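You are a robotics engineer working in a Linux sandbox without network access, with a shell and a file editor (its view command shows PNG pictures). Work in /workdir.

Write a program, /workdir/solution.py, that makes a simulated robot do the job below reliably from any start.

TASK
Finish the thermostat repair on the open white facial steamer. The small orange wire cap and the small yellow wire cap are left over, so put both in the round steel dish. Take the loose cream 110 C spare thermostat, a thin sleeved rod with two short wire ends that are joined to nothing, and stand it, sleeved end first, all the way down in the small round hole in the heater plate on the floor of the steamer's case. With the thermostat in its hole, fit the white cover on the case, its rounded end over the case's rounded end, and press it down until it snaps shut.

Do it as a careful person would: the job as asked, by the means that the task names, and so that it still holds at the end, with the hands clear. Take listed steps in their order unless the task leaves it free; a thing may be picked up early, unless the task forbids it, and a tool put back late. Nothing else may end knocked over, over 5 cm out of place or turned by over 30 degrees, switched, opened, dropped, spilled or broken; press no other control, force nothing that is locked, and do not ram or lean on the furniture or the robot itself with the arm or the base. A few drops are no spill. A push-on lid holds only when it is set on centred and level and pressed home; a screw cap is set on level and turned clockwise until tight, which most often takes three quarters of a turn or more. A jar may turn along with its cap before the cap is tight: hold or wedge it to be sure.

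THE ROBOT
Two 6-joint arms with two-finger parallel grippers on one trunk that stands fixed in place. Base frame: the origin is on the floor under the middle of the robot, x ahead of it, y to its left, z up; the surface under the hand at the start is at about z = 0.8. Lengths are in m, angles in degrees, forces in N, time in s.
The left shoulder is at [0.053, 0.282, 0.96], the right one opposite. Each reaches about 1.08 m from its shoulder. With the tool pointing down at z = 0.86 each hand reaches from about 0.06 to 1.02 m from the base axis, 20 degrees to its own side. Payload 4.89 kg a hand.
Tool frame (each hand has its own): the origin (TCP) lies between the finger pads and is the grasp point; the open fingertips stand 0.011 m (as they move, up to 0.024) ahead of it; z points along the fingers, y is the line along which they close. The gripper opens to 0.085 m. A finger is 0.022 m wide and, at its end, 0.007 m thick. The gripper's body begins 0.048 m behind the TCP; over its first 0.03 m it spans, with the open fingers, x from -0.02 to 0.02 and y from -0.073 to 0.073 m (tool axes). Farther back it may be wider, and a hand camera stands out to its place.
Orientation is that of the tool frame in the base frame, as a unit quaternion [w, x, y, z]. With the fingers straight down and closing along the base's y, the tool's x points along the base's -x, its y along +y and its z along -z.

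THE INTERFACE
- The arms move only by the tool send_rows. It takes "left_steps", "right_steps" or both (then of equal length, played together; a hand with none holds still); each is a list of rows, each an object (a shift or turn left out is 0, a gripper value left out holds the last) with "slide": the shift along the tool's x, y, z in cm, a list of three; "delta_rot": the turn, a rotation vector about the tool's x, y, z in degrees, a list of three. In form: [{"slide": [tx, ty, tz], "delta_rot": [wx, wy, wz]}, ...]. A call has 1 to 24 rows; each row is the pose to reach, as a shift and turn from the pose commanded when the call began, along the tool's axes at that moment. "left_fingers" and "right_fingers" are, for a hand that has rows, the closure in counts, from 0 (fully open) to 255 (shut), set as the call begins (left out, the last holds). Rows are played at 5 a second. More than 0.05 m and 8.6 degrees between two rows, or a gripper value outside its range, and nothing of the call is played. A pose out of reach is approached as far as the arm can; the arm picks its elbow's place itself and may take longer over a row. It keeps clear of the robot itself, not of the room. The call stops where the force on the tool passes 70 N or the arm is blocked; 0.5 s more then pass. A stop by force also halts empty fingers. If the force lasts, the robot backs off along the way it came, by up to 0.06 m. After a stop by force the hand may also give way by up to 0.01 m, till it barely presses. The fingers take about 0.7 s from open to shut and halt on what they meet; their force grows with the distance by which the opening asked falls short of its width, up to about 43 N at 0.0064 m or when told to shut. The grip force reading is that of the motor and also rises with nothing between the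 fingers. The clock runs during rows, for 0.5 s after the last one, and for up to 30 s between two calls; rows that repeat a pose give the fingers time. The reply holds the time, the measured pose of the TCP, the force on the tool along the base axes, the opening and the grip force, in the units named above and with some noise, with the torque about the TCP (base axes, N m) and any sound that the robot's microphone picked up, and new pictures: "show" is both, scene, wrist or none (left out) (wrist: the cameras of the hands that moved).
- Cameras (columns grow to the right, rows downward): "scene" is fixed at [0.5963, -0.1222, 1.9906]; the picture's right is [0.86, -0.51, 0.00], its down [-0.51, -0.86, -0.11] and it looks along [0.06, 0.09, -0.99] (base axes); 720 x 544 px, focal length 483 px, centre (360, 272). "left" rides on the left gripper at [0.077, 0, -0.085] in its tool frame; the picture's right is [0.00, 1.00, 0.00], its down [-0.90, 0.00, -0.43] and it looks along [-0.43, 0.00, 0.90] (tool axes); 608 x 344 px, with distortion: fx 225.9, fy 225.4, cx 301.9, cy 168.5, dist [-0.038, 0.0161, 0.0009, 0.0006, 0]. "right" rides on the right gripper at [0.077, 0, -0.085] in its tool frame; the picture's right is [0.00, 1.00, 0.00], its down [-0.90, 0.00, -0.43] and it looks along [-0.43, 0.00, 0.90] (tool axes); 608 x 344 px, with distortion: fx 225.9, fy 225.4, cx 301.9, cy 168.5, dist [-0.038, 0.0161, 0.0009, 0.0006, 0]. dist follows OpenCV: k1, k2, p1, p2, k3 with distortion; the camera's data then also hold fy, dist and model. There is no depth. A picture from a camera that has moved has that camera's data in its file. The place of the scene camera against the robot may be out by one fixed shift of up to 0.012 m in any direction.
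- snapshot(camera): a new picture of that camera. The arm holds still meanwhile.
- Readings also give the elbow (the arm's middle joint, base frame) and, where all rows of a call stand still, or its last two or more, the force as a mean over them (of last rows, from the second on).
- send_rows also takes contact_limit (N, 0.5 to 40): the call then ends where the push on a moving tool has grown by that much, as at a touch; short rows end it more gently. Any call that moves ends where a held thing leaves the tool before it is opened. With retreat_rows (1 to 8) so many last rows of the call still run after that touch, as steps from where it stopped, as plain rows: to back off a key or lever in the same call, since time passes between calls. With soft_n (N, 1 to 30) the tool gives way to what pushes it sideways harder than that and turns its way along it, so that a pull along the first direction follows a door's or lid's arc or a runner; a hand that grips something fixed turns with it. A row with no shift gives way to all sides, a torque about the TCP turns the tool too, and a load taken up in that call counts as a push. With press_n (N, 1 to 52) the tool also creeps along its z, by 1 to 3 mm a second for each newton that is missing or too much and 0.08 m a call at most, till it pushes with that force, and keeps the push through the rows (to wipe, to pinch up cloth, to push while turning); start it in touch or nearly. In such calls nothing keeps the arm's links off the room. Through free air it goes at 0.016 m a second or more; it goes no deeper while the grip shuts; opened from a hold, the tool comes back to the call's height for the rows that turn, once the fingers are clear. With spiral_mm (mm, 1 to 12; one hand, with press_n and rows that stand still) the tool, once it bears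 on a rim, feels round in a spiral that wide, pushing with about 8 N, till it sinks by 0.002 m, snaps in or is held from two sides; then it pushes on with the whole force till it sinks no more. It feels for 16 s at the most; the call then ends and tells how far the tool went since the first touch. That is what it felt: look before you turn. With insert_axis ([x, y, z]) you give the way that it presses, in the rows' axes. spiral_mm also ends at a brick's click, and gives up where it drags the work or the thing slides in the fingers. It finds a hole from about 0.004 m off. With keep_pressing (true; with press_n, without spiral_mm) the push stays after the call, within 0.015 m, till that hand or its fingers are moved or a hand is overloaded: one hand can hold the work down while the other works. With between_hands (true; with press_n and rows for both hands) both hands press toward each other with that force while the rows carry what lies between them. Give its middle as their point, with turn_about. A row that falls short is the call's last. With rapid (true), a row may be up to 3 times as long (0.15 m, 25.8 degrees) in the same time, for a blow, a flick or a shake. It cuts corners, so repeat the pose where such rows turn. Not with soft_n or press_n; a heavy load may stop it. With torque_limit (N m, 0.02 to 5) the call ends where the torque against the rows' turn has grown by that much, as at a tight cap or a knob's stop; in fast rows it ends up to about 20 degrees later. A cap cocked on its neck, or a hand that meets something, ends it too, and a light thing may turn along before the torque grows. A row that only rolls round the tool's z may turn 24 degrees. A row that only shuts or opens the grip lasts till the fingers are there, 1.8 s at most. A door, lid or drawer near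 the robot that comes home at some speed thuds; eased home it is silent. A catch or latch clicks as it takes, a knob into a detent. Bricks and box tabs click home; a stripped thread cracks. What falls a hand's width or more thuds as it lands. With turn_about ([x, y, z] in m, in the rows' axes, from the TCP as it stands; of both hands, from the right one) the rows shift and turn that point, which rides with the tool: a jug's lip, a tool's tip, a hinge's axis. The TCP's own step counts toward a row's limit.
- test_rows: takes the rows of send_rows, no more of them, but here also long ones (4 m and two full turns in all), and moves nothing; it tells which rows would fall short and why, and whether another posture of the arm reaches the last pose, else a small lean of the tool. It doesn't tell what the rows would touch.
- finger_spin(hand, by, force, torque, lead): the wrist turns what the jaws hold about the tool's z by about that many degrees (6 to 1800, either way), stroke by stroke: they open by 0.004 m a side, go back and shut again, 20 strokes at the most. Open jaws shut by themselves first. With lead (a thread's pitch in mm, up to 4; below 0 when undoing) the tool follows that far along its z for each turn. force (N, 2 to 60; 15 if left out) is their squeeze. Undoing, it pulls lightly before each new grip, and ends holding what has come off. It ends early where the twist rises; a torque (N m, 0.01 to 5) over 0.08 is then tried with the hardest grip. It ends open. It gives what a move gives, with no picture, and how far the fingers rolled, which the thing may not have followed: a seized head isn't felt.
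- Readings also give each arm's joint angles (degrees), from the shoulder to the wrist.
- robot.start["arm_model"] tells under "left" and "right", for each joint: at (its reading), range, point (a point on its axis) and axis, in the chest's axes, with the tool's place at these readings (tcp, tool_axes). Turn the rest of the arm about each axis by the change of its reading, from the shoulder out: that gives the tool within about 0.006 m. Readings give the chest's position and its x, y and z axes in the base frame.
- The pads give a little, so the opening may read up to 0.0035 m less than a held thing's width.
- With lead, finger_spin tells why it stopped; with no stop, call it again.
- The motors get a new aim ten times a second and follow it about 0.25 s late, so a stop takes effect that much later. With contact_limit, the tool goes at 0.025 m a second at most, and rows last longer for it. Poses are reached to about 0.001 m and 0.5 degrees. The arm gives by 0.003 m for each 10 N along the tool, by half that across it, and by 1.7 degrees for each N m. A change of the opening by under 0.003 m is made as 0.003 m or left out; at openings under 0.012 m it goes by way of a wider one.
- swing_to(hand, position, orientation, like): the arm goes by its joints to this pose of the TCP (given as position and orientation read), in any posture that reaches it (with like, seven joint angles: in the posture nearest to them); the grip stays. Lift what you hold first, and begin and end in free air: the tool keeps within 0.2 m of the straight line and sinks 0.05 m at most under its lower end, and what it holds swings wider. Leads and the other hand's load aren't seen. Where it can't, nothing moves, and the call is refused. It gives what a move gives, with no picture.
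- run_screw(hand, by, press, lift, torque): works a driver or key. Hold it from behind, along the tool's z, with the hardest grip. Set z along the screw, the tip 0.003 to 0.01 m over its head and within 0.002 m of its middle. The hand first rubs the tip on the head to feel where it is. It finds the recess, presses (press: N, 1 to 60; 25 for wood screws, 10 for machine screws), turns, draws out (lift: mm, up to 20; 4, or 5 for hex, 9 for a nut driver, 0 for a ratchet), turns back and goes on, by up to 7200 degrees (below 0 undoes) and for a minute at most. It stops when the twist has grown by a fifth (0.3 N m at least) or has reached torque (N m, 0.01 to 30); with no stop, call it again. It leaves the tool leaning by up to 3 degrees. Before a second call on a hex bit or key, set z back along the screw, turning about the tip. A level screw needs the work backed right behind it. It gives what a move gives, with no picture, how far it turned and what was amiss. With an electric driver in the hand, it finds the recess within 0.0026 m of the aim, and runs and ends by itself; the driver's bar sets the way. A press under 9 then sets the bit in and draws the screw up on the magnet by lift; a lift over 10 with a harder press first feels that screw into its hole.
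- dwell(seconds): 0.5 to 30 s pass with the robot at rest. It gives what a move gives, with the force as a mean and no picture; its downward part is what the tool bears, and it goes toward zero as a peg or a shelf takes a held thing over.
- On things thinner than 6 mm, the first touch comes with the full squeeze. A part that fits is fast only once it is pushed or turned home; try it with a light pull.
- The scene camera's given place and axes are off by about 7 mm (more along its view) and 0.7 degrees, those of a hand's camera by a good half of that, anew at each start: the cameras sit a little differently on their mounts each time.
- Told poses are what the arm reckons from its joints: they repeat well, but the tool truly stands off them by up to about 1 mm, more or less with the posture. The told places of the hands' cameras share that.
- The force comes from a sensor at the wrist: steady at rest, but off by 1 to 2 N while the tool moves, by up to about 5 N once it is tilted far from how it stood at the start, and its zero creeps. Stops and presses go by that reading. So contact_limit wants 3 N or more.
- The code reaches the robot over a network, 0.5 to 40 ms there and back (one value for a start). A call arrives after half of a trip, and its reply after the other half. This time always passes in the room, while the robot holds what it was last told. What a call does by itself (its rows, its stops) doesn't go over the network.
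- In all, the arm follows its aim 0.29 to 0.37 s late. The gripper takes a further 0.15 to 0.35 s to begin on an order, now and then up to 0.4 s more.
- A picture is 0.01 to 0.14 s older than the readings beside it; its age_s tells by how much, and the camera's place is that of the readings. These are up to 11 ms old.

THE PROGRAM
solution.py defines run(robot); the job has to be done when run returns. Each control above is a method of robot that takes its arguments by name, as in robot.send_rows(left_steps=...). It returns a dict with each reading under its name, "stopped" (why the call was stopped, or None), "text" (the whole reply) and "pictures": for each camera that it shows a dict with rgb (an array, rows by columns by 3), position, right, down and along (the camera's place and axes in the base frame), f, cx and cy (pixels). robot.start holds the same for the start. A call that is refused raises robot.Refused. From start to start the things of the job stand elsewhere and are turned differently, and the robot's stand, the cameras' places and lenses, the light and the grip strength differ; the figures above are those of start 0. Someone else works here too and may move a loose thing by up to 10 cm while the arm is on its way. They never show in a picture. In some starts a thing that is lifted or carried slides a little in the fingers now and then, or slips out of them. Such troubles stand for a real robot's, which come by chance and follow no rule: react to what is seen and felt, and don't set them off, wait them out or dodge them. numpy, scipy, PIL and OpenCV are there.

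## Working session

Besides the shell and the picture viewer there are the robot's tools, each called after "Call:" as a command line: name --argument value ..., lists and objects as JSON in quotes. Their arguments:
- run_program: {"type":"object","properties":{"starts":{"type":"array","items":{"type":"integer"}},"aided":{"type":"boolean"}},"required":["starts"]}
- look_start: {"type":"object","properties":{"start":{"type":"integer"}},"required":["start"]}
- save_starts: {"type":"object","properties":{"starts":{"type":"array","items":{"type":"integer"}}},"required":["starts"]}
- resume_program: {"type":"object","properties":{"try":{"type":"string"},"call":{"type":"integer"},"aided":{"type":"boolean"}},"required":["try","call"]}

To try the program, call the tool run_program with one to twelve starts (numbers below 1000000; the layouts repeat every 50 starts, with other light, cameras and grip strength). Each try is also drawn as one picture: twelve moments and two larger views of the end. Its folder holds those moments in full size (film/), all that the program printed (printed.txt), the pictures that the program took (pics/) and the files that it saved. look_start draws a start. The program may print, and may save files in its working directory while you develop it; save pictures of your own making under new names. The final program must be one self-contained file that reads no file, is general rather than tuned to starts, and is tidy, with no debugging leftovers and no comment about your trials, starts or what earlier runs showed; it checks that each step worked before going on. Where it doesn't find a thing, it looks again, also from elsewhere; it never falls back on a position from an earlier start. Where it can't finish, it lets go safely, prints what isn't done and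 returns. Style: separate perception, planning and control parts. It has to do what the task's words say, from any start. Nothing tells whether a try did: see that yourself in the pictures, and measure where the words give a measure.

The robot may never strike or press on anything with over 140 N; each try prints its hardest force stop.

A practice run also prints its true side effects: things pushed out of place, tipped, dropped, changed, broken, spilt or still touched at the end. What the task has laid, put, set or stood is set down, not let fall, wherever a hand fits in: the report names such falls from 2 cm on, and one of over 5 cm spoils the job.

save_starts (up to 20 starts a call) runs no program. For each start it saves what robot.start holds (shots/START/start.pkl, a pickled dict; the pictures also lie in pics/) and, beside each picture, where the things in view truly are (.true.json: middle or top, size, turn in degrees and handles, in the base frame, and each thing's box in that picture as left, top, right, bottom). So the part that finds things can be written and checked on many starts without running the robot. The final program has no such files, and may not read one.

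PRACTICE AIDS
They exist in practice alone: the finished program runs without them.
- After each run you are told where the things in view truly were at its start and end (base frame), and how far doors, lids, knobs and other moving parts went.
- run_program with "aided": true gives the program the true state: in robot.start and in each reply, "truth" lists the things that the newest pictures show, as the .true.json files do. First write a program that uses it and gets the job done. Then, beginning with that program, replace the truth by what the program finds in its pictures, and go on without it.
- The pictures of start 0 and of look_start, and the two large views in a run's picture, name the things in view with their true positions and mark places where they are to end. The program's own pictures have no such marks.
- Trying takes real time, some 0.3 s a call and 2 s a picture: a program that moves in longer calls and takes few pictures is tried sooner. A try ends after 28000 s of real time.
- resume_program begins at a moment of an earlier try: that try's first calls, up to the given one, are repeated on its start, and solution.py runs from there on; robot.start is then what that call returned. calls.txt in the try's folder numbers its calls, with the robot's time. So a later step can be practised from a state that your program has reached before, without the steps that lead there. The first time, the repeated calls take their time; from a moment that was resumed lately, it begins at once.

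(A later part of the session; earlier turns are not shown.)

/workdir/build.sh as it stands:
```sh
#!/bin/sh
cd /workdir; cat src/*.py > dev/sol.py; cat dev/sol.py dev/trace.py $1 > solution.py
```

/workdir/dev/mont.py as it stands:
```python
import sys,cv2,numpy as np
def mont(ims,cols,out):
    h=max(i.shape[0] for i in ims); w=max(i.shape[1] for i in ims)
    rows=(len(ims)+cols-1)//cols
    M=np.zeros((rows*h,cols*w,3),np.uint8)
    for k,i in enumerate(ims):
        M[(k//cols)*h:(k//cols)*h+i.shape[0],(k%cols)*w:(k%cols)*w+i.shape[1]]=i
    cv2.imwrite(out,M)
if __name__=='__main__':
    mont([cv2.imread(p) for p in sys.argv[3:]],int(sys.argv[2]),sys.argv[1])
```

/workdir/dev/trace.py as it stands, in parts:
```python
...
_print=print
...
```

Call:
run_program --starts '[300,301,302,304,305,311,326,329,330,331,337,348]'

```text
start 300: the program ran to its end; ended at 527 s after 377 calls; force stops 0; side effects: none; picture: runs/050_start300/film.png
truly, at the start (base frame, m): wire cap middle [0.894, 0.316, 0.81], turned 96.0 degrees; steel parts dish middle [0.394, 0.026, 0.821], turned -82.0 degrees; wire cap middle [0.902, 0.277, 0.81], turned 79.0 degrees; spare thermostat middle [0.401, -0.15, 0.804], turned 90.0 degrees; heater hole top [0.673, 0.01, 0.819], turned -90.0 degrees; facial steamer middle [0.645, -0.008, 0.875], turned -90.0 degrees; steam nozzle middle [0.645, -0.25, 0.87], turned to 0.0 degrees (shut 0.0, open 90.0); white switch lead middle [0.605, 0.063, 0.9]; white lamp lead middle [0.619, 0.076, 0.881]; steamer power switch middle [0.542, 0.031, 0.884], turned to -25.0 degrees (shut -25.0, open 25.0); red wire middle [0.646, 0.04, 0.884]; arm set screw middle [0.641, -0.042, 0.886], turned to 0.0 degrees (shut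 0.0, open 540.0); heat knob middle [0.545, -0.024, 0.889], turned to 35.0 degrees (shut -35.0, open 35.0); blue wire middle [0.661, 0.064, 0.871]; brown wire middle [0.619, 0.055, 0.851]; insulation offcut middle [0.55, -0.35, 0.802], turned 30.0 degrees
truly, at the end (base frame, m): wire cap middle [0.403, 0.04, 0.819], turned 56.0 degrees; steel parts dish middle [0.394, 0.026, 0.821], turned -82.0 degrees; wire cap middle [0.385, 0.012, 0.819], turned 55.0 degrees; facial steamer middle [0.646, -0.009, 0.875], turned -90.0 degrees; steamer cord middle [0.544, 0.49, 0.807]; pliers middle [0.559, -0.518, 0.808], turned -15.0 degrees; blackened fuse middle [0.62, 0.47, 0.803], turned -11.0 degrees; insulation offcut middle [0.55, -0.35, 0.802], turned 30.0 degrees
truly, parts that move: steam nozzle turns from 0 (shut) to 90 (open) degrees: 0 at the start, 0 to 0 on the way, 0 at the end; steamer power switch turns from -25 (shut) to 25 (open) degrees: -25 at the start, -25 to -25 on the way, -25 at the end; arm set screw turns from 0 (shut) to 540 (open) degrees: 0 at the start, 0 to 0 on the way, 0 at the end; heat knob turns from -35 (shut) to 35 (open) degrees: 35 at the start, 35 to 35 on the way, 35 at the end; fuse test button slides from 0 (shut) to 2 (open) mm: -0 at the start, -0 to -0 on the way, -0 at the end; breaker test button slides from 0 (shut) to 2 (open) mm: -0 at the start, -0 to -0 on the way, -0 at the end; outlet breaker turns from -25 (shut) to 25 (open) degrees: 25 at the start, 25 to 25 on the way, 25 at the end; work lamp switch turns from -25 (shut) to 25 (open) degrees: 25 at the start, 25 to 25 on the way, 25 at the end
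Done: find the open steamer.
Done: put both wire caps in the dish.
Done: stand the spare thermostat in the hole.
Trouble: the left hand met something.
Done: fit the cover and snap it shut.

start 301: the program ran to its end; ended at 435 s after 303 calls; force stops 0; side effects: none; picture: runs/050_start301/film.png
truly, at the start (base frame, m): wire cap middle [0.894, 0.317, 0.81], turned 96.0 degrees; steel parts dish middle [0.292, 0.234, 0.821], turned -7.0 degrees; wire cap middle [0.902, 0.277, 0.81], turned 79.0 degrees; spare thermostat middle [0.401, -0.15, 0.804], turned 90.0 degrees; facial steamer middle [0.645, -0.007, 0.875], turned -90.0 degrees; heat knob middle [0.545, -0.024, 0.889], turned to 35.0 degrees (shut -35.0, open 35.0); steam nozzle middle [0.645, -0.25, 0.87], turned to 0.0 degrees (shut 0.0, open 90.0); white switch lead middle [0.605, 0.063, 0.9]; steamer power switch middle [0.542, 0.031, 0.884], turned to -25.0 degrees (shut -25.0, open 25.0); white lamp lead middle [0.619, 0.076, 0.881]; red wire splice middle [0.655, 0.002, 0.882], turned 106.0 degrees; wired thermostat middle [0.596, -0.032, 0.844], turned 177.0 degrees; thermostat lead middle [0.614, -0.004, 0.861]; red wire middle [0.646, 0.04, 0.884]; blue wire middle [0.661, 0.064, 0.871]; thermostat lead middle [0.599, 0.02, 0.842]
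truly, at the end (base frame, m): wire cap middle [0.295, 0.251, 0.819], turned 78.0 degrees; steel parts dish middle [0.292, 0.234, 0.821], turned -7.0 degrees; wire cap middle [0.289, 0.218, 0.819], turned 78.0 degrees; facial steamer middle [0.645, -0.008, 0.875], turned -90.0 degrees; pliers middle [0.559, -0.518, 0.808], turned -15.0 degrees; steamer cord middle [0.543, 0.491, 0.807]; blackened fuse middle [0.62, 0.47, 0.803], turned -11.0 degrees; insulation offcut middle [0.55, -0.35, 0.802], turned 30.0 degrees
truly, parts that move: heat knob turns from -35 (shut) to 35 (open) degrees: 35 at the start, 35 to 35 on the way, 35 at the end; steam nozzle turns from 0 (shut) to 90 (open) degrees: 0 at the start, 0 to 0 on the way, 0 at the end; steamer power switch turns from -25 (shut) to 25 (open) degrees: -25 at the start, -25 to -25 on the way, -25 at the end; fuse test button slides from 0 (shut) to 2 (open) mm: -0 at the start, -0 to -0 on the way, -0 at the end; breaker test button slides from 0 (shut) to 2 (open) mm: -0 at the start, -0 to -0 on the way, -0 at the end; outlet breaker turns from -25 (shut) to 25 (open) degrees: 25 at the start, 25 to 25 on the way, 25 at the end; arm set screw turns from 0 (shut) to 540 (open) degrees: 0 at the start, 0 to 0 on the way, 0 at the end; work lamp switch turns from -25 (shut) to 25 (open) degrees: 25 at the start, 25 to 25 on the way, 25 at the end
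Done: find the open steamer.
Done: put both wire caps in the dish.
Done: stand the spare thermostat in the hole.
Done: fit the cover and snap it shut.

start 302: the program ran to its end; ended at 468 s after 314 calls; force stops 0; side effects: none; picture: runs/050_start302/film.png
truly, at the start (base frame, m): wire cap middle [0.894, 0.317, 0.81], turned 96.0 degrees; steel parts dish middle [0.349, 0.051, 0.821], turned 96.0 degrees; wire cap middle [0.902, 0.277, 0.81], turned 79.0 degrees; spare thermostat middle [0.401, -0.15, 0.804], turned 90.0 degrees; heater hole top [0.673, 0.01, 0.819], turned -90.0 degrees; facial steamer middle [0.645, -0.007, 0.875], turned -90.0 degrees; heat knob middle [0.545, -0.024, 0.889], turned to 35.0 degrees (shut -35.0, open 35.0); steam nozzle middle [0.645, -0.25, 0.87], turned to 0.0 degrees (shut 0.0, open 90.0); steamer power switch middle [0.542, 0.031, 0.884], turned to -25.0 degrees (shut -25.0, open 25.0); wired thermostat middle [0.596, -0.032, 0.844], turned 177.0 degrees; red wire splice middle [0.655, 0.002, 0.882], turned 106.0 degrees; thermostat lead middle [0.614, -0.004, 0.861]; white switch lead middle [0.605, 0.063, 0.9]; red wire middle [0.646, 0.04, 0.884]; thermostat lead middle [0.599, 0.02, 0.842]; brown wire splice middle [0.619, 0.015, 0.842], turned 16.0 degrees
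truly, at the end (base frame, m): wire cap middle [0.339, 0.037, 0.819], turned 55.0 degrees; steel parts dish middle [0.349, 0.051, 0.821], turned 96.0 degrees; wire cap middle [0.359, 0.065, 0.819], turned 55.0 degrees; facial steamer middle [0.645, -0.008, 0.875], turned -90.0 degrees; pliers middle [0.559, -0.518, 0.808], turned -15.0 degrees; steamer cord middle [0.543, 0.491, 0.807]; blackened fuse middle [0.62, 0.47, 0.803], turned -11.0 degrees; insulation offcut middle [0.55, -0.35, 0.802], turned 30.0 degrees
truly, parts that move: heat knob turns from -35 (shut) to 35 (open) degrees: 35 at the start, 35 to 35 on the way, 35 at the end; steam nozzle turns from 0 (shut) to 90 (open) degrees: 0 at the start, 0 to 0 on the way, 0 at the end; steamer power switch turns from -25 (shut) to 25 (open) degrees: -25 at the start, -25 to -25 on the way, -25 at the end; fuse test button slides from 0 (shut) to 2 (open) mm: -0 at the start, -0 to -0 on the way, -0 at the end; breaker test button slides from 0 (shut) to 2 (open) mm: -0 at the start, -0 to -0 on the way, -0 at the end; outlet breaker turns from -25 (shut) to 25 (open) degrees: 25 at the start, 25 to 25 on the way, 25 at the end; arm set screw turns from 0 (shut) to 540 (open) degrees: 0 at the start, 0 to 0 on the way, 0 at the end; work lamp switch turns from -25 (shut) to 25 (open) degrees: 25 at the start, 25 to 25 on the way, 25 at the end
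Done: find the open steamer.
Done: put both wire caps in the dish.
Done: stand the spare thermostat in the hole.
Done: fit the cover and snap it shut.

start 304: the program ran to its end; ended at 437 s after 294 calls; force stops 0; side effects: none; picture: runs/050_start304/film.png
truly, at the start (base frame, m): wire cap middle [0.894, 0.416, 0.81], turned 96.0 degrees; steel parts dish middle [0.341, 0.13, 0.821], turned 152.0 degrees; wire cap middle [0.902, 0.377, 0.81], turned 79.0 degrees; spare thermostat middle [0.401, -0.05, 0.804], turned 90.0 degrees; facial steamer middle [0.645, 0.092, 0.875], turned -90.0 degrees; steam nozzle middle [0.645, -0.15, 0.87], turned to 0.0 degrees (shut 0.0, open 90.0); heat knob middle [0.546, 0.076, 0.889], turned to 35.0 degrees (shut -35.0, open 35.0); arm set screw middle [0.641, 0.058, 0.886], turned to 0.0 degrees (shut 0.0, open 540.0); white switch lead middle [0.605, 0.163, 0.9]; red wire splice middle [0.655, 0.102, 0.882], turned 106.0 degrees; thermostat lead middle [0.614, 0.096, 0.861]; steamer power switch middle [0.542, 0.131, 0.884], turned to -25.0 degrees (shut -25.0, open 25.0); white lamp lead middle [0.619, 0.176, 0.881]; red wire middle [0.646, 0.14, 0.884]; brown wire splice middle [0.619, 0.115, 0.842], turned 16.0 degrees; insulation offcut middle [0.55, -0.25, 0.802], turned 30.0 degrees
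truly, at the end (base frame, m): wire cap middle [0.348, 0.146, 0.819], turned 64.0 degrees; steel parts dish middle [0.341, 0.13, 0.821], turned 152.0 degrees; wire cap middle [0.334, 0.116, 0.819], turned 64.0 degrees; facial steamer middle [0.645, 0.092, 0.875], turned -90.0 degrees; steamer cord middle [0.544, 0.591, 0.807]; pliers middle [0.559, -0.418, 0.808], turned -15.0 degrees; blackened fuse middle [0.62, 0.57, 0.803], turned -11.0 degrees
truly, parts that move: steam nozzle turns from 0 (shut) to 90 (open) degrees: 0 at the start, 0 to 0 on the way, 0 at the end; heat knob turns from -35 (shut) to 35 (open) degrees: 35 at the start, 35 to 35 on the way, 35 at the end; arm set screw turns from 0 (shut) to 540 (open) degrees: 0 at the start, 0 to 0 on the way, 0 at the end; steamer power switch turns from -25 (shut) to 25 (open) degrees: -25 at the start, -25 to -25 on the way, -25 at the end; work lamp switch turns from -25 (shut) to 25 (open) degrees: 25 at the start, 25 to 25 on the way, 25 at the end; nose plate screw turns from 0 (shut) to 540 (open) degrees: 0 at the start, 0 to 0 on the way, 0 at the end; rear strap screw turns from 0 (shut) to 540 (open) degrees: 0 at the start, 0 to 0 on the way, 0 at the end; front strap screw turns from 0 (shut) to 540 (open) degrees: 0 at the start, 0 to 0 on the way, 0 at the end
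Done: find the open steamer.
Done: put both wire caps in the dish.
Done: stand the spare thermostat in the hole.
Done: fit the cover and snap it shut.

start 305: the program ran to its end; ended at 455 s after 318 calls; force stops 0; side effects: none; picture: runs/050_start305/film.png
truly, at the start (base frame, m): wire cap middle [0.894, 0.366, 0.81], turned 96.0 degrees; steel parts dish middle [0.289, 0.328, 0.821], turned -160.0 degrees; wire cap middle [0.902, 0.327, 0.81], turned 79.0 degrees; spare thermostat middle [0.401, -0.1, 0.804], turned 90.0 degrees; heater hole top [0.673, 0.06, 0.819], turned -90.0 degrees; facial steamer middle [0.645, 0.042, 0.875], turned -90.0 degrees; heat knob middle [0.545, 0.026, 0.889], turned to 35.0 degrees (shut -35.0, open 35.0); steamer power switch middle [0.542, 0.081, 0.884], turned to -25.0 degrees (shut -25.0, open 25.0); insulating tape middle [0.65, 0.385, 0.814], turned 50.0 degrees; steam nozzle middle [0.645, -0.2, 0.87], turned to 0.0 degrees (shut 0.0, open 90.0); blue wire middle [0.661, 0.114, 0.871]; wired thermostat middle [0.596, 0.018, 0.844], turned 177.0 degrees; insulating tape middle [0.705, 0.245, 0.814], turned -70.0 degrees; red wire middle [0.646, 0.09, 0.884]; thermostat lead middle [0.614, 0.046, 0.861]; red wire splice middle [0.655, 0.052, 0.882], turned 106.0 degrees
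truly, at the end (base frame, m): wire cap middle [0.286, 0.343, 0.819], turned 101.0 degrees; steel parts dish middle [0.289, 0.328, 0.821], turned -160.0 degrees; wire cap middle [0.292, 0.31, 0.819], turned 100.0 degrees; facial steamer middle [0.645, 0.042, 0.875], turned -90.0 degrees; steamer cord middle [0.544, 0.541, 0.807]; pliers middle [0.559, -0.468, 0.808], turned -15.0 degrees; blackened fuse middle [0.62, 0.52, 0.803], turned -11.0 degrees
truly, parts that move: heat knob turns from -35 (shut) to 35 (open) degrees: 35 at the start, 35 to 35 on the way, 35 at the end; steamer power switch turns from -25 (shut) to 25 (open) degrees: -25 at the start, -25 to -25 on the way, -25 at the end; steam nozzle turns from 0 (shut) to 90 (open) degrees: 0 at the start, 0 to 0 on the way, 0 at the end; fuse test button slides from 0 (shut) to 2 (open) mm: -0 at the start, -0 to -0 on the way, -0 at the end; breaker test button slides from 0 (shut) to 2 (open) mm: -0 at the start, -0 to -0 on the way, -0 at the end; work lamp switch turns from -25 (shut) to 25 (open) degrees: 25 at the start, 25 to 25 on the way, 25 at the end; arm set screw turns from 0 (shut) to 540 (open) degrees: 0 at the start, 0 to 0 on the way, 0 at the end; rear strap screw turns from 0 (shut) to 540 (open) degrees: 0 at the start, 0 to 0 on the way, 0 at the end
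Done: find the open steamer.
Done: put both wire caps in the dish.
Done: stand the spare thermostat in the hole.
Done: fit the cover and snap it shut.

start 311: the program ran to its end; ended at 502 s after 331 calls; force stops 0; side effects: none; picture: runs/050_start311/film.png
truly, at the start (base frame, m): wire cap middle [0.944, 0.266, 0.81], turned 96.0 degrees; steel parts dish middle [0.377, -0.012, 0.821], turned 23.0 degrees; wire cap middle [0.952, 0.227, 0.81], turned 79.0 degrees; spare thermostat middle [0.451, -0.2, 0.804], turned 90.0 degrees; heater hole top [0.723, -0.04, 0.819], turned -90.0 degrees; facial steamer middle [0.695, -0.058, 0.875], turned -90.0 degrees; steam nozzle middle [0.695, -0.3, 0.87], turned to 0.0 degrees (shut 0.0, open 90.0); steamer power switch middle [0.592, -0.019, 0.884], turned to -25.0 degrees (shut -25.0, open 25.0); insulating tape middle [0.7, 0.285, 0.814], turned 50.0 degrees; heat knob middle [0.595, -0.074, 0.889], turned to 35.0 degrees (shut -35.0, open 35.0); steamer cord middle [0.593, 0.441, 0.807]; red wire middle [0.696, -0.01, 0.884]; blue wire middle [0.711, 0.014, 0.871]; earth wire middle [0.683, 0.004, 0.846]; insulating tape middle [0.755, 0.145, 0.814], turned -70.0 degrees; blackened fuse middle [0.67, 0.42, 0.803], turned -11.0 degrees
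truly, at the end (base frame, m): wire cap middle [0.365, -0.025, 0.819], turned 51.0 degrees; steel parts dish middle [0.377, -0.012, 0.821], turned 23.0 degrees; wire cap middle [0.384, 0.001, 0.819], turned 51.0 degrees; facial steamer middle [0.695, -0.058, 0.875], turned -90.0 degrees; pliers middle [0.609, -0.568, 0.808], turned -15.0 degrees; steamer cord middle [0.593, 0.441, 0.807]
truly, parts that move: steam nozzle turns from 0 (shut) to 90 (open) degrees: 0 at the start, 0 to 0 on the way, 0 at the end; steamer power switch turns from -25 (shut) to 25 (open) degrees: -25 at the start, -25 to -25 on the way, -25 at the end; heat knob turns from -35 (shut) to 35 (open) degrees: 35 at the start, 35 to 35 on the way, 35 at the end; fuse test button slides from 0 (shut) to 2 (open) mm: -0 at the start, -0 to -0 on the way, -0 at the end; breaker test button slides from 0 (shut) to 2 (open) mm: -0 at the start, -0 to -0 on the way, -0 at the end; outlet breaker turns from -25 (shut) to 25 (open) degrees: 25 at the start, 25 to 25 on the way, 25 at the end; work lamp switch turns from -25 (shut) to 25 (open) degrees: 25 at the start, 25 to 25 on the way, 25 at the end; arm set screw turns from 0 (shut) to 540 (open) degrees: 0 at the start, 0 to 0 on the way, 0 at the end
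Done: find the open steamer.
Done: put both wire caps in the dish.
Done: stand the spare thermostat in the hole.
Trouble: the cover slipped out of the right hand.
Done: fit the cover and snap it shut.

start 326: the program ran to its end; ended at 439 s after 288 calls; force stops 0; side effects: none; picture: runs/050_start326/film.png
truly, at the start (base frame, m): wire cap middle [0.894, 0.266, 0.81], turned 96.0 degrees; steel parts dish middle [0.27, 0.225, 0.821], turned -167.0 degrees; wire cap middle [0.902, 0.227, 0.81], turned 79.0 degrees; spare thermostat middle [0.401, -0.2, 0.804], turned 90.0 degrees; heater hole top [0.673, -0.04, 0.819], turned -90.0 degrees; facial steamer middle [0.645, -0.058, 0.875], turned -90.0 degrees; steam nozzle middle [0.645, -0.3, 0.87], turned to 0.0 degrees (shut 0.0, open 90.0); heat knob middle [0.545, -0.074, 0.889], turned to 35.0 degrees (shut -35.0, open 35.0); arm set screw middle [0.641, -0.092, 0.886], turned to 0.0 degrees (shut 0.0, open 540.0); insulating tape middle [0.65, 0.285, 0.814], turned 50.0 degrees; front strap screw middle [0.621, -0.098, 0.86], turned to 0.0 degrees (shut 0.0, open 540.0); wired thermostat middle [0.596, -0.082, 0.844], turned 177.0 degrees; insulation offcut middle [0.55, -0.4, 0.802], turned 30.0 degrees; blackened fuse middle [0.62, 0.42, 0.803], turned -11.0 degrees; thermostat lead middle [0.614, -0.054, 0.861]; steamer power switch middle [0.542, -0.019, 0.884], turned to -25.0 degrees (shut -25.0, open 25.0)
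truly, at the end (base frame, m): wire cap middle [0.274, 0.242, 0.819], turned 75.0 degrees; steel parts dish middle [0.27, 0.225, 0.821], turned -167.0 degrees; wire cap middle [0.265, 0.208, 0.819], turned 75.0 degrees; facial steamer middle [0.645, -0.058, 0.875], turned -90.0 degrees; pliers middle [0.559, -0.568, 0.808], turned -15.0 degrees; steamer cord middle [0.544, 0.441, 0.807]; insulation offcut middle [0.55, -0.4, 0.802], turned 30.0 degrees; insulation offcut middle [0.595, -0.445, 0.802], turned 110.0 degrees
truly, parts that move: steam nozzle turns from 0 (shut) to 90 (open) degrees: 0 at the start, 0 to 0 on the way, 0 at the end; heat knob turns from -35 (shut) to 35 (open) degrees: 35 at the start, 35 to 35 on the way, 35 at the end; arm set screw turns from 0 (shut) to 540 (open) degrees: 0 at the start, 0 to 0 on the way, 0 at the end; front strap screw turns from 0 (shut) to 540 (open) degrees: 0 at the start, 0 to 0 on the way, 0 at the end; steamer power switch turns from -25 (shut) to 25 (open) degrees: -25 at the start, -25 to -25 on the way, -25 at the end; fuse test button slides from 0 (shut) to 2 (open) mm: -0 at the start, -0 to -0 on the way, -0 at the end; breaker test button slides from 0 (shut) to 2 (open) mm: -0 at the start, -0 to -0 on the way, -0 at the end; outlet breaker turns from -25 (shut) to 25 (open) degrees: 25 at the start, 25 to 25 on the way, 25 at the end
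Done: find the open steamer.
Done: put both wire caps in the dish.
Done: stand the spare thermostat in the hole.
Done: fit the cover and snap it shut.

start 329: the program ran to its end; ended at 452 s after 304 calls; force stops 0; side effects: none; picture: runs/050_start329/film.png
truly, at the start (base frame, m): wire cap middle [0.894, 0.366, 0.81], turned 96.0 degrees; steel parts dish middle [0.37, 0.113, 0.821], turned -165.0 degrees; wire cap middle [0.902, 0.327, 0.81], turned 79.0 degrees; spare thermostat middle [0.401, -0.1, 0.804], turned 90.0 degrees; heater hole top [0.673, 0.06, 0.819], turned -90.0 degrees; facial steamer middle [0.645, 0.042, 0.875], turned -90.0 degrees; white switch lead middle [0.605, 0.113, 0.9]; white lamp lead middle [0.619, 0.126, 0.881]; steamer power switch middle [0.542, 0.081, 0.884], turned to -25.0 degrees (shut -25.0, open 25.0); red wire middle [0.646, 0.09, 0.884]; blue wire middle [0.661, 0.114, 0.871]; steam nozzle middle [0.645, -0.2, 0.87], turned to 0.0 degrees (shut 0.0, open 90.0); brown wire middle [0.619, 0.105, 0.851]; heater wire middle [0.663, 0.098, 0.857]; red wire splice middle [0.655, 0.052, 0.882], turned 106.0 degrees; heat knob middle [0.545, 0.026, 0.889], turned to 35.0 degrees (shut -35.0, open 35.0)
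truly, at the end (base frame, m): wire cap middle [0.363, 0.097, 0.819], turned 63.0 degrees; steel parts dish middle [0.37, 0.113, 0.821], turned -165.0 degrees; wire cap middle [0.378, 0.128, 0.819], turned 63.0 degrees; facial steamer middle [0.646, 0.042, 0.875], turned -90.0 degrees; steamer cord middle [0.544, 0.541, 0.807]; pliers middle [0.559, -0.468, 0.808], turned -15.0 degrees; fuse test button middle [0.594, 0.73, 0.831], slid to -0.0 (shut 0.0, open 0.002); blackened fuse middle [0.62, 0.52, 0.803], turned -11.0 degrees
truly, parts that move: steamer power switch turns from -25 (shut) to 25 (open) degrees: -25 at the start, -25 to -25 on the way, -25 at the end; steam nozzle turns from 0 (shut) to 90 (open) degrees: 0 at the start, 0 to 0 on the way, 0 at the end; heat knob turns from -35 (shut) to 35 (open) degrees: 35 at the start, 35 to 35 on the way, 35 at the end; fuse test button slides from 0 (shut) to 2 (open) mm: -0 at the start, -0 to -0 on the way, -0 at the end; work lamp switch turns from -25 (shut) to 25 (open) degrees: 25 at the start, 25 to 25 on the way, 25 at the end; arm set screw turns from 0 (shut) to 540 (open) degrees: 0 at the start, 0 to 0 on the way, 0 at the end; rear strap screw turns from 0 (shut) to 540 (open) degrees: 0 at the start, 0 to 0 on the way, 0 at the end; front strap screw turns from 0 (shut) to 540 (open) degrees: 0 at the start, 0 to 0 on the way, 0 at the end
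Done: find the open steamer.
Done: put both wire caps in the dish.
Done: stand the spare thermostat in the hole.
Done: fit the cover and snap it shut.

start 330: the program ran to its end; ended at 502 s after 341 calls; force stops 0; side effects: none; picture: runs/050_start330/film.png
truly, at the start (base frame, m): wire cap middle [0.894, 0.316, 0.81], turned 96.0 degrees; steel parts dish middle [0.333, 0.077, 0.821], turned -63.0 degrees; wire cap middle [0.902, 0.277, 0.81], turned 79.0 degrees; spare thermostat middle [0.401, -0.15, 0.804], turned 90.0 degrees; heater hole top [0.673, 0.01, 0.819], turned -90.0 degrees; facial steamer middle [0.645, -0.008, 0.875], turned -90.0 degrees; steam nozzle middle [0.645, -0.25, 0.87], turned to 0.0 degrees (shut 0.0, open 90.0); heat knob middle [0.545, -0.024, 0.889], turned to 35.0 degrees (shut -35.0, open 35.0); arm set screw middle [0.641, -0.042, 0.886], turned to 0.0 degrees (shut 0.0, open 540.0); insulating tape middle [0.65, 0.335, 0.814], turned 50.0 degrees; white switch lead middle [0.605, 0.063, 0.9]; insulation offcut middle [0.55, -0.35, 0.802], turned 30.0 degrees; wired thermostat middle [0.596, -0.032, 0.844], turned 177.0 degrees; white lamp lead middle [0.619, 0.076, 0.881]; steamer power switch middle [0.542, 0.031, 0.884], turned to -25.0 degrees (shut -25.0, open 25.0); thermostat lead middle [0.614, -0.004, 0.861]
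truly, at the end (base frame, m): wire cap middle [0.342, 0.09, 0.819], turned 57.0 degrees; steel parts dish middle [0.333, 0.077, 0.821], turned -63.0 degrees; wire cap middle [0.323, 0.062, 0.819], turned 56.0 degrees; facial steamer middle [0.645, -0.008, 0.875], turned -90.0 degrees; pliers middle [0.559, -0.518, 0.808], turned -15.0 degrees; steamer cord middle [0.544, 0.491, 0.807]; insulation offcut middle [0.55, -0.35, 0.802], turned 30.0 degrees
truly, parts that move: steam nozzle turns from 0 (shut) to 90 (open) degrees: 0 at the start, 0 to 0 on the way, -0 at the end; heat knob turns from -35 (shut) to 35 (open) degrees: 35 at the start, 35 to 35 on the way, 35 at the end; arm set screw turns from 0 (shut) to 540 (open) degrees: 0 at the start, 0 to 0 on the way, 0 at the end; steamer power switch turns from -25 (shut) to 25 (open) degrees: -25 at the start, -25 to -25 on the way, -25 at the end; fuse test button slides from 0 (shut) to 2 (open) mm: -0 at the start, -0 to -0 on the way, -0 at the end; breaker test button slides from 0 (shut) to 2 (open) mm: -0 at the start, -0 to -0 on the way, -0 at the end; outlet breaker turns from -25 (shut) to 25 (open) degrees: 25 at the start, 25 to 25 on the way, 25 at the end; front strap screw turns from 0 (shut) to 540 (open) degrees: 0 at the start, 0 to 0 on the way, 0 at the end
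Done: find the open steamer.
Done: put both wire caps in the dish.
Done: stand the spare thermostat in the hole.
Trouble: the cover slipped out of the right hand.
Done: fit the cover and snap it shut.

start 331: the program ran to its end; ended at 430 s after 291 calls; force stops 0; side effects: none; picture: runs/050_start331/film.png
truly, at the start (base frame, m): wire cap middle [0.894, 0.266, 0.81], turned 96.0 degrees; steel parts dish middle [0.31, 0.146, 0.821], turned 60.0 degrees; wire cap middle [0.902, 0.227, 0.81], turned 79.0 degrees; spare thermostat middle [0.401, -0.2, 0.804], turned 90.0 degrees; facial steamer middle [0.645, -0.058, 0.875], turned -90.0 degrees; steam nozzle middle [0.645, -0.3, 0.87], turned to 0.0 degrees (shut 0.0, open 90.0); white switch lead middle [0.605, 0.013, 0.9]; white lamp lead middle [0.619, 0.026, 0.881]; steamer power switch middle [0.542, -0.019, 0.884], turned to -25.0 degrees (shut -25.0, open 25.0); heat knob middle [0.545, -0.074, 0.889], turned to 35.0 degrees (shut -35.0, open 35.0); insulating tape middle [0.65, 0.285, 0.814], turned 50.0 degrees; red wire middle [0.646, -0.01, 0.884]; blue wire middle [0.661, 0.014, 0.871]; brown wire middle [0.619, 0.005, 0.851]; earth wire middle [0.633, 0.004, 0.846]; insulating tape middle [0.705, 0.145, 0.814], turned -70.0 degrees
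truly, at the end (base frame, m): wire cap middle [0.317, 0.161, 0.819], turned 63.0 degrees; steel parts dish middle [0.31, 0.146, 0.821], turned 60.0 degrees; wire cap middle [0.301, 0.13, 0.819], turned 63.0 degrees; facial steamer middle [0.645, -0.058, 0.875], turned -90.0 degrees; pliers middle [0.559, -0.568, 0.808], turned -15.0 degrees; fuse test button middle [0.594, 0.63, 0.831], slid to -0.0 (shut 0.0, open 0.002); steamer cord middle [0.543, 0.441, 0.807]; insulation offcut middle [0.55, -0.4, 0.802], turned 30.0 degrees; fuse tester middle [0.63, 0.63, 0.818], turned -90.0 degrees; insulation offcut middle [0.595, -0.445, 0.802], turned 110.0 degrees
truly, parts that move: steam nozzle turns from 0 (shut) to 90 (open) degrees: 0 at the start, 0 to 0 on the way, 0 at the end; steamer power switch turns from -25 (shut) to 25 (open) degrees: -25 at the start, -25 to -25 on the way, -25 at the end; heat knob turns from -35 (shut) to 35 (open) degrees: 35 at the start, 35 to 35 on the way, 35 at the end; fuse test button slides from 0 (shut) to 2 (open) mm: -0 at the start, -0 to -0 on the way, -0 at the end; breaker test button slides from 0 (shut) to 2 (open) mm: -0 at the start, -0 to -0 on the way, -0 at the end; outlet breaker turns from -25 (shut) to 25 (open) degrees: 25 at the start, 25 to 25 on the way, 25 at the end; arm set screw turns from 0 (shut) to 540 (open) degrees: 0 at the start, 0 to 0 on the way, 0 at the end; front strap screw turns from 0 (shut) to 540 (open) degrees: 0 at the start, 0 to 0 on the way, 0 at the end
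Done: find the open steamer.
Done: put both wire caps in the dish.
Done: stand the spare thermostat in the hole.
Done: fit the cover and snap it shut.

start 337: the program ran to its end; ended at 451 s after 314 calls; force stops 0; side effects: none; picture: runs/050_start337/film.png
truly, at the start (base frame, m): wire cap middle [0.944, 0.316, 0.81], turned 96.0 degrees; steel parts dish middle [0.414, 0.083, 0.821], turned -3.0 degrees; wire cap middle [0.952, 0.277, 0.81], turned 79.0 degrees; spare thermostat middle [0.451, -0.15, 0.804], turned 90.0 degrees; heater hole top [0.723, 0.01, 0.819], turned -90.0 degrees; facial steamer middle [0.695, -0.008, 0.875], turned -90.0 degrees; heat knob middle [0.595, -0.024, 0.889], turned to 35.0 degrees (shut -35.0, open 35.0); steam nozzle middle [0.695, -0.25, 0.87], turned to 0.0 degrees (shut 0.0, open 90.0); steamer power switch middle [0.592, 0.031, 0.884], turned to -25.0 degrees (shut -25.0, open 25.0); white switch lead middle [0.655, 0.063, 0.9]; red wire splice middle [0.705, 0.002, 0.882], turned 106.0 degrees; thermostat lead middle [0.664, -0.004, 0.861]; white lamp lead middle [0.669, 0.076, 0.881]; insulating tape middle [0.7, 0.335, 0.814], turned 50.0 degrees; red wire middle [0.696, 0.04, 0.884]; thermostat lead middle [0.649, 0.02, 0.842]
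truly, at the end (base frame, m): wire cap middle [0.422, 0.098, 0.819], turned 63.0 degrees; steel parts dish middle [0.414, 0.083, 0.821], turned -3.0 degrees; wire cap middle [0.406, 0.068, 0.819], turned 63.0 degrees; facial steamer middle [0.696, -0.008, 0.875], turned -90.0 degrees; pliers middle [0.609, -0.518, 0.808], turned -15.0 degrees; steamer cord middle [0.594, 0.491, 0.807]
truly, parts that move: heat knob turns from -35 (shut) to 35 (open) degrees: 35 at the start, 35 to 35 on the way, 35 at the end; steam nozzle turns from 0 (shut) to 90 (open) degrees: 0 at the start, 0 to 0 on the way, 0 at the end; steamer power switch turns from -25 (shut) to 25 (open) degrees: -25 at the start, -25 to -25 on the way, -25 at the end; fuse test button slides from 0 (shut) to 2 (open) mm: -0 at the start, -0 to -0 on the way, -0 at the end; breaker test button slides from 0 (shut) to 2 (open) mm: -0 at the start, -0 to -0 on the way, -0 at the end; arm set screw turns from 0 (shut) to 540 (open) degrees: 0 at the start, 0 to 0 on the way, 0 at the end; rear strap screw turns from 0 (shut) to 540 (open) degrees: 0 at the start, 0 to 0 on the way, 0 at the end; front strap screw turns from 0 (shut) to 540 (open) degrees: 0 at the start, 0 to 0 on the way, 0 at the end
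Done: find the open steamer.
Done: put both wire caps in the dish.
Done: stand the spare thermostat in the hole.
Trouble: the hands lost their hold on the way.
Done: fit the cover and snap it shut.

start 348: the program ran to its end; ended at 515 s after 337 calls; force stops 0; side effects: none; picture: runs/050_start348/film.png
truly, at the start (base frame, m): wire cap middle [0.944, 0.266, 0.81], turned 96.0 degrees; steel parts dish middle [0.424, 0.23, 0.821], turned 89.0 degrees; wire cap middle [0.952, 0.227, 0.81], turned 79.0 degrees; spare thermostat middle [0.451, -0.2, 0.804], turned 90.0 degrees; facial steamer middle [0.695, -0.058, 0.875], turned -90.0 degrees; heat knob middle [0.595, -0.074, 0.889], turned to 35.0 degrees (shut -35.0, open 35.0); steam nozzle middle [0.695, -0.3, 0.87], turned to 0.0 degrees (shut 0.0, open 90.0); steamer power switch middle [0.592, -0.019, 0.884], turned to -25.0 degrees (shut -25.0, open 25.0); wired thermostat middle [0.646, -0.082, 0.844], turned 177.0 degrees; thermostat lead middle [0.664, -0.054, 0.861]; red wire splice middle [0.705, -0.048, 0.882], turned 106.0 degrees; red wire middle [0.696, -0.01, 0.884]; brown wire splice middle [0.669, -0.035, 0.842], turned 16.0 degrees; heater wire middle [0.712, -0.002, 0.857]; blue wire middle [0.711, 0.014, 0.871]; insulating tape middle [0.7, 0.285, 0.814], turned 50.0 degrees
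truly, at the end (base frame, m): wire cap middle [0.42, 0.213, 0.819], turned 81.0 degrees; steel parts dish middle [0.424, 0.23, 0.821], turned 89.0 degrees; wire cap middle [0.425, 0.246, 0.819], turned 82.0 degrees; facial steamer middle [0.695, -0.058, 0.875], turned -90.0 degrees; pliers middle [0.609, -0.568, 0.808], turned -15.0 degrees; steamer cord middle [0.594, 0.441, 0.807]; fuse test button middle [0.644, 0.63, 0.831], slid to -0.0 (shut 0.0, open 0.002)
truly, parts that move: heat knob turns from -35 (shut) to 35 (open) degrees: 35 at the start, 35 to 35 on the way, 35 at the end; steam nozzle turns from 0 (shut) to 90 (open) degrees: 0 at the start, 0 to 0 on the way, 0 at the end; steamer power switch turns from -25 (shut) to 25 (open) degrees: -25 at the start, -25 to -25 on the way, -25 at the end; fuse test button slides from 0 (shut) to 2 (open) mm: -0 at the start, -0 to -0 on the way, -0 at the end; breaker test button slides from 0 (shut) to 2 (open) mm: -0 at the start, -0 to -0 on the way, -0 at the end; outlet breaker turns from -25 (shut) to 25 (open) degrees: 25 at the start, 25 to 25 on the way, 25 at the end; work lamp switch turns from -25 (shut) to 25 (open) degrees: 25 at the start, 25 to 25 on the way, 25 at the end; arm set screw turns from 0 (shut) to 540 (open) degrees: 0 at the start, 0 to 0 on the way, 0 at the end
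Done: find the open steamer.
Done: put both wire caps in the dish.
Done: stand the spare thermostat in the hole.
Trouble: the hands lost their hold on the way.
Done: fit the cover and snap it shut.
```

View /workdir/runs/050_start348/film.png

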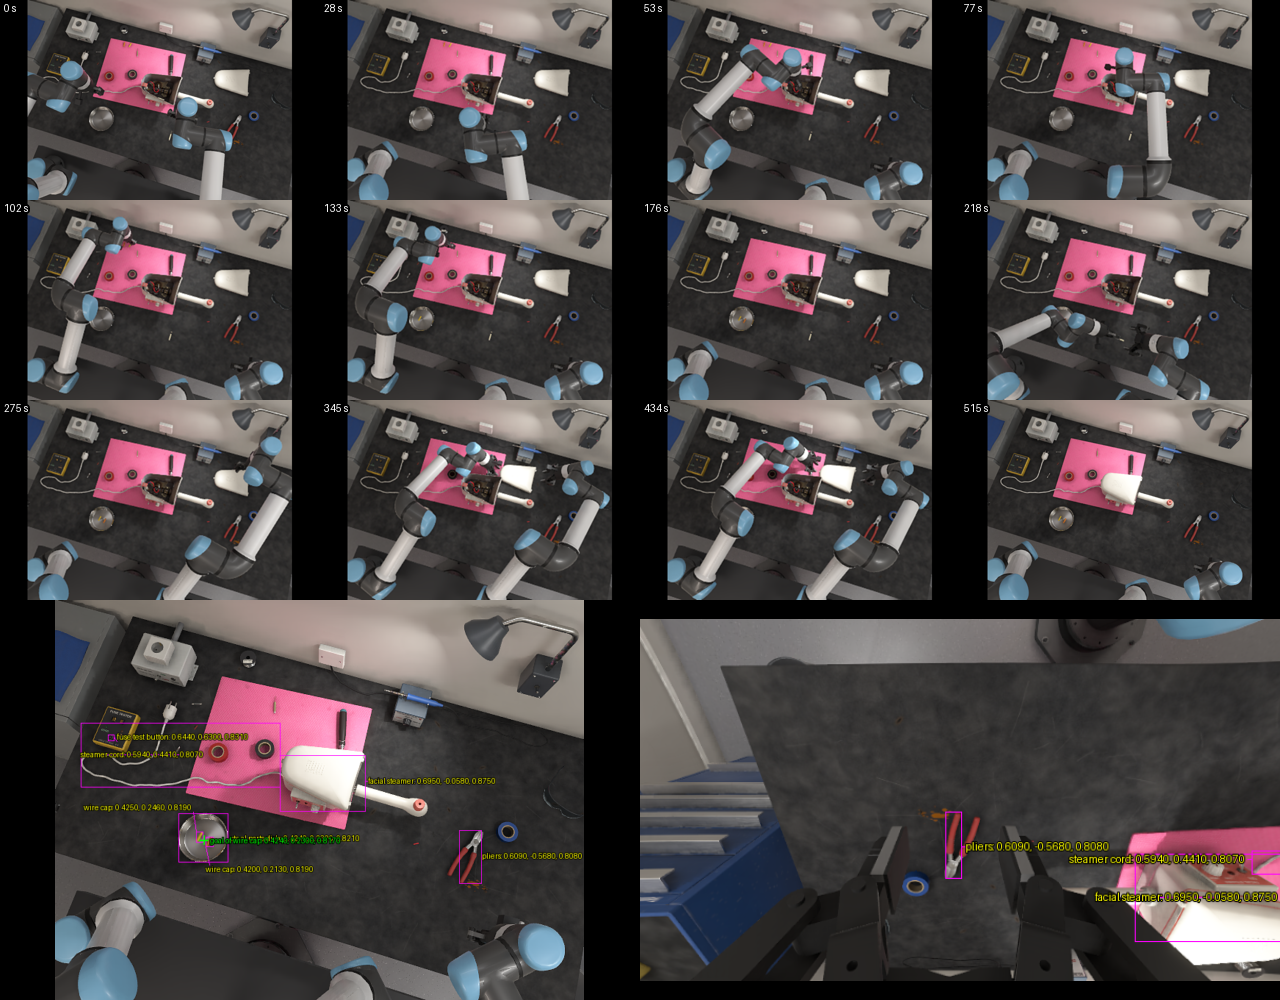

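```bash
cd /workdir && for s in 337 348; do echo == $s; grep -n "snapshot" runs/050_start$s/calls.txt | tail -14 | tr '\n' ';'; echo; ls runs/050_start$s/pics | grep png | tail -12 | tr '\n' ' '; ls runs/050_start$s/film | tr '\n' ' '; done; cat dev/show.py
```

```text
== 337
167:167 220.2 s snapshot;173:173 231.2 s snapshot;189:189 257.9 s snapshot;195:195 269.0 s snapshot;197:197 269.0 s snapshot;203:203 281.2 s snapshot;234:234 331.5 s snapshot;235:235 331.5 s snapshot;248:248 357.1 s snapshot;249:249 357.1 s snapshot;273:273 396.0 s snapshot;275:275 396.0 s snapshot;295:295 424.7 s snapshot;312:312 445.4 s snapshot;
220_left.png 227_left.png 229_left.png 236_right.png 270_left.png 271_right.png 285_left.png 286_right.png 312_left.png 314_left.png 335_left.png 353_left.png 00_0s.png 01_28s.png 02_51s.png 03_72s.png 04_96s.png 05_120s.png 06_158s.png 07_197s.png 08_249s.png 09_296s.png 10_367s.png 11_451s.png == 348
187:187 264.6 s snapshot;189:189 264.6 s snapshot;195:195 277.1 s snapshot;229:229 333.8 s snapshot;230:230 333.8 s snapshot;264:264 397.8 s snapshot;266:266 397.9 s snapshot;276:276 413.9 s snapshot;286:286 428.9 s snapshot;287:287 428.9 s snapshot;300:300 457.6 s snapshot;301:301 457.6 s snapshot;322:322 493.3 s snapshot;335:335 509.0 s snapshot;
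228_right.png 265_left.png 266_right.png 303_left.png 305_left.png 316_right.png 326_left.png 327_right.png 342_left.png 343_right.png 365_left.png 379_left.png 00_0s.png 01_28s.png 02_53s.png 03_77s.png 04_102s.png 05_133s.png 06_176s.png 07_218s.png 08_275s.png 09_345s.png 10_434s.png 11_515s.png import sys,pickle,cv2,numpy as np
sys.path.insert(0,'/workdir/dev')
from mont import mont
# show.py out cols scale dir names... ; name may have :x0,y0,x1,y1 crop
out,cols,sc,d=sys.argv[1],int(sys.argv[2]),float(sys.argv[3]),sys.argv[4]
import os
g=float(os.environ.get('G',1))
ims=[]
for n in sys.argv[5:]:
    crop=None
    if ':' in n: n,c=n.split(':'); crop=list(map(int,c.split(',')))
    if os.path.exists(f'{d}/{n}.pkl'): im=pickle.load(open(f'{d}/{n}.pkl','rb'))['rgb'][...,::-1]
    else: im=cv2.imread(f'{d}/{n}' + ('' if n.endswith('.png') else '.png'))
    if crop: im=im[crop[1]:crop[3],crop[0]:crop[2]]
    im=cv2.resize(im,None,fx=sc,fy=sc,interpolation=cv2.INTER_CUBIC)
    if g!=1: im=(255*(im/255.)**g).astype(np.uint8)
    cv2.putText(im,n,(4,14),0,0.5,(0,255,0),1); ims.append(im)
mont(ims,cols,'/workdir/view/'+out+'.png')
```

```bash
cd /workdir && sed -n 244,300p runs/050_start337/calls.txt | tr '\n' ';'; G=0.8 python3 dev/show.py a 3 0.8 runs/050_start337 pics/285_left pics/286_right pics/312_left pics/314_left pics/335_left pics/353_left film/10_367s film/11_451s
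```

```text
244 352.1 s send_rows;245 353.5 s send_rows;246 355.7 s send_rows;247 357.1 s send_rows;248 357.1 s snapshot;249 357.1 s snapshot;250 357.2 s test_rows;251 357.2 s test_rows;252 361.0 s send_rows;253 366.4 s send_rows;254 367.2 s send_rows;255 369.3 s send_rows;256 370.5 s send_rows;257 371.9 s send_rows;258 373.1 s send_rows;259 374.1 s send_rows;260 375.0 s send_rows;261 376.2 s send_rows;262 377.2 s send_rows;263 378.2 s send_rows;264 379.8 s send_rows;265 383.4 s send_rows;266 385.0 s send_rows;267 388.6 s send_rows;268 389.6 s send_rows;269 390.6 s send_rows;270 390.6 s test_rows;271 394.8 s send_rows;272 396.0 s send_rows;273 396.0 s snapshot;274 396.0 s test_rows;275 396.0 s snapshot;276 396.1 s test_rows;277 399.5 s send_rows;278 400.6 s send_rows;279 401.6 s send_rows;280 406.4 s send_rows;281 407.8 s send_rows;282 409.4 s send_rows;283 410.2 s send_rows;284 411.2 s send_rows;285 412.2 s send_rows;286 413.2 s send_rows;287 414.2 s send_rows;288 415.2 s send_rows;289 416.5 s send_rows;290 417.7 s send_rows;291 419.7 s send_rows;292 419.7 s test_rows;293 421.3 s send_rows;294 424.7 s send_rows;295 424.7 s snapshot;296 424.7 s test_rows;297 426.3 s send_rows;298 427.5 s send_rows;299 428.5 s send_rows;300 432.6 s send_rows;
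```

View /workdir/view/a.png

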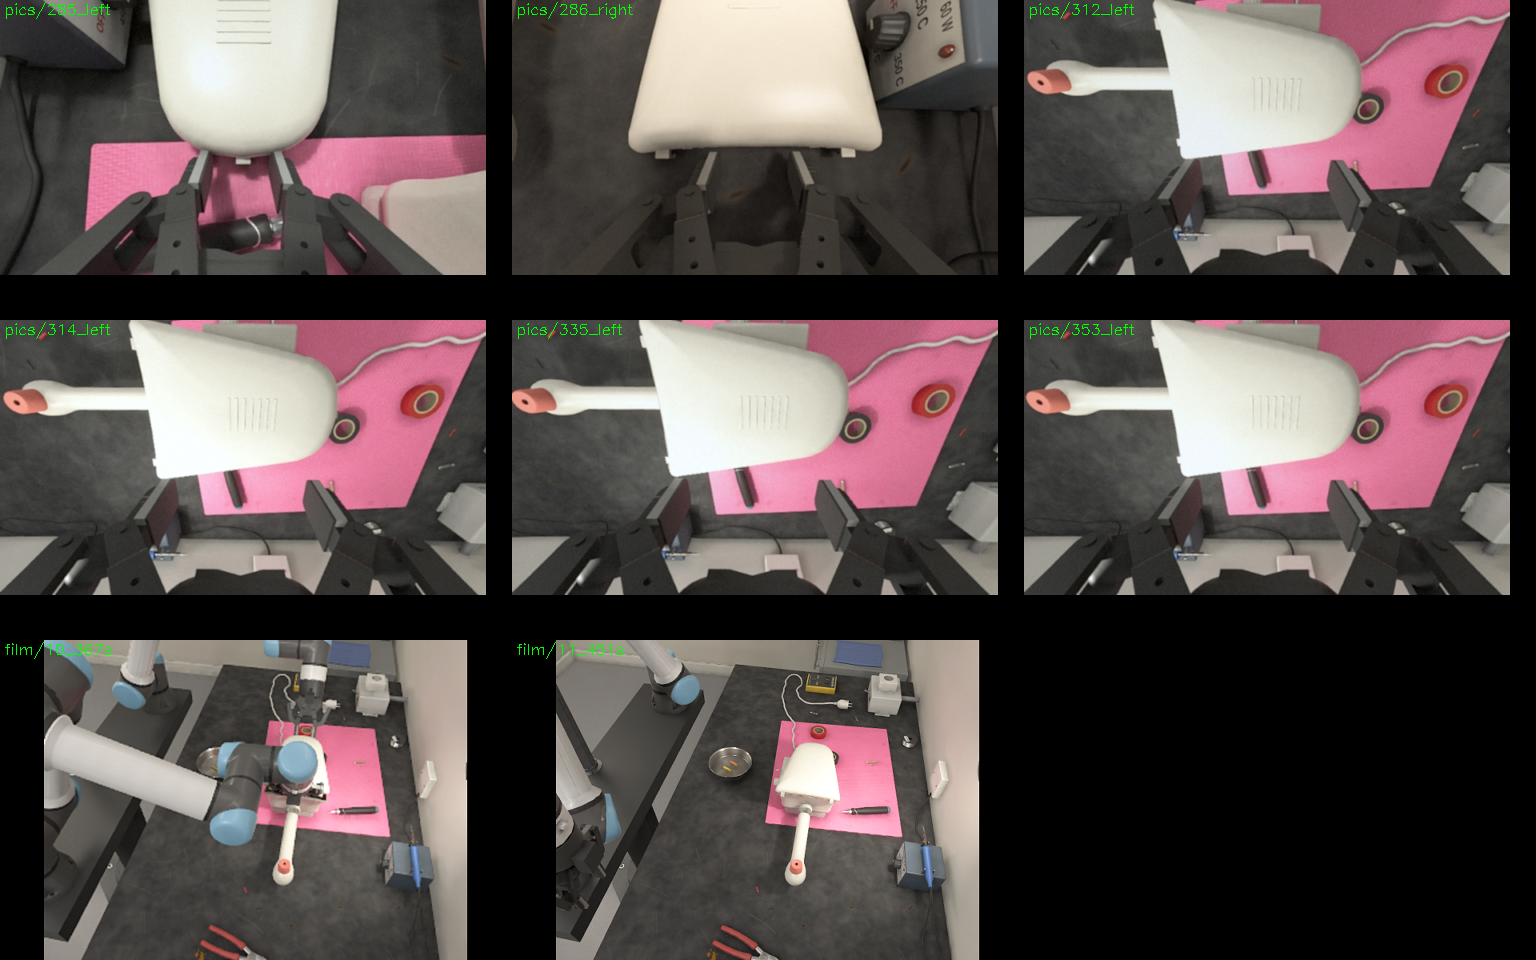

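```bash
cd /workdir && cat > dev/pr.py <<'E'

def run(robot):
    r=robot.start
    _print(r['text'][:1500])
    _print([ (t['name'],t.get('centre'),t.get('yaw'),t.get('tilt')) for t in robot.snapshot(camera='scene').get('truth') or [] if 'cover' in t['name'] or 'facial' in t['name']])
    for c in ('left','right'):
        s=robot.snapshot(camera=c)
        _print([ (t['name'],t.get('centre'),t.get('yaw'),t.get('tilt')) for t in s.get('truth') or [] if 'cover' in t['name']])
E
./build.sh dev/pr.py; sed -n 226,266p runs/050_start348/calls.txt | tr '\n' ';'; grep -n -B8 -A8 "   !" runs/047_start224/log.txt | cut -c1-230 | tail -40 | head -24
```

```text
226 327.0 s test_rows;227 331.9 s send_rows;228 333.8 s send_rows;229 333.8 s snapshot;230 333.8 s snapshot;231 339.3 s send_rows;232 341.4 s send_rows;233 343.7 s send_rows;234 344.8 s send_rows;235 345.8 s send_rows;236 346.9 s send_rows;237 351.0 s send_rows;238 353.8 s send_rows;239 354.9 s send_rows;240 356.4 s send_rows;241 359.9 s send_rows;242 361.1 s send_rows;243 362.6 s send_rows;244 365.0 s send_rows;245 366.1 s send_rows;246 367.2 s send_rows;247 369.9 s send_rows;248 370.9 s send_rows;249 372.0 s send_rows;250 373.1 s send_rows;251 374.9 s send_rows;252 379.8 s send_rows;253 380.9 s send_rows;254 382.0 s send_rows;255 383.8 s send_rows;256 387.5 s send_rows;257 388.6 s send_rows;258 389.6 s send_rows;259 389.6 s test_rows;260 394.4 s send_rows;261 395.5 s send_rows;262 396.6 s send_rows;263 397.8 s send_rows;264 397.8 s snapshot;265 397.9 s test_rows;266 397.9 s snapshot;42-[344 p44] share 1.0000
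43-[344 p44] staged [0.8159, -0.2036, 0.809] h92.01 [0.8155, -0.2051, 0.8134] h91.91 [-0.  -1.1 -0.1] 
44-[354 p44] bench [0.8111, -0.0659, 0.8299] h-87.76
45-[365 p44] bench [0.8202, -0.3436, 0.8232] h92.22
46-[369 p44] span 0.2546 [0.8165, -0.2055, 0.8274] h91.71
47-[371 p46] share 1.0000
48-[371 p46] held [0.8153, -0.2033, 0.8294] h92.59 [0.0018, 0.001, -0.0179] h0.90 [-0.   -0.25  0.9 ] 
49-[376 p46] carried 0.2544 14.0511 [0.0003 0.0004 0.0001] -0.1577 
50:[385 p46]    ! left stopped in row 1 (left hand): the held thing left the tool; the commanded pose is now the measured one None [0.6465, 0.1175, 0.9922] h-90.56 0.0300
51:[385 p46]    ! right stopped in row 1 (left hand): the held thing left the tool; the commanded pose is now the measured one None [0.6423, -0.1358, 0.9921] h89.28 0.0515
52-Trouble: the hands lost their hold on the way.
53-[413 p47] dark 0.0000
54-[413 p47] seat [0.0005, -0.0007, 0.003] h-0.09 0.0010 
55-[413 p48] dark 0.0000
56-[413 p48] seat [0.0006, -0.0006, 0.0029] h-0.09 0.0010 
57-[424 p48] top 0.0005
58:[428 p48]    ! left None snap [0.6446, -0.0196, 0.9927] h-179.77 0.0000
59-[430 p48]    off left [ -0.3   0.1 -22.5] [0.6446, -0.0196, 1.01] h-179.77 [26.6, 33.4, 0.0, 65.7, 98.7, 90.7, 26.8] [-1.1, 0.0, -0.6] 4 {}
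60-[431 p48]    off left [ -0.4   0.1 -22.5] [0.6445, -0.0196, 1.01] h-179.77 [26.6, 33.4, 0.0, 65.7, 98.7, 90.7, 26.8] [-1.1, 0.3, -0.6] 2 {}
61-[434 p49] dark 0.0000
62-[434 p49] seat [-0.0001, 0.0002, 0.003] h-0.00 0.0002 
63-Done: fit the cover and snap it shut.
```

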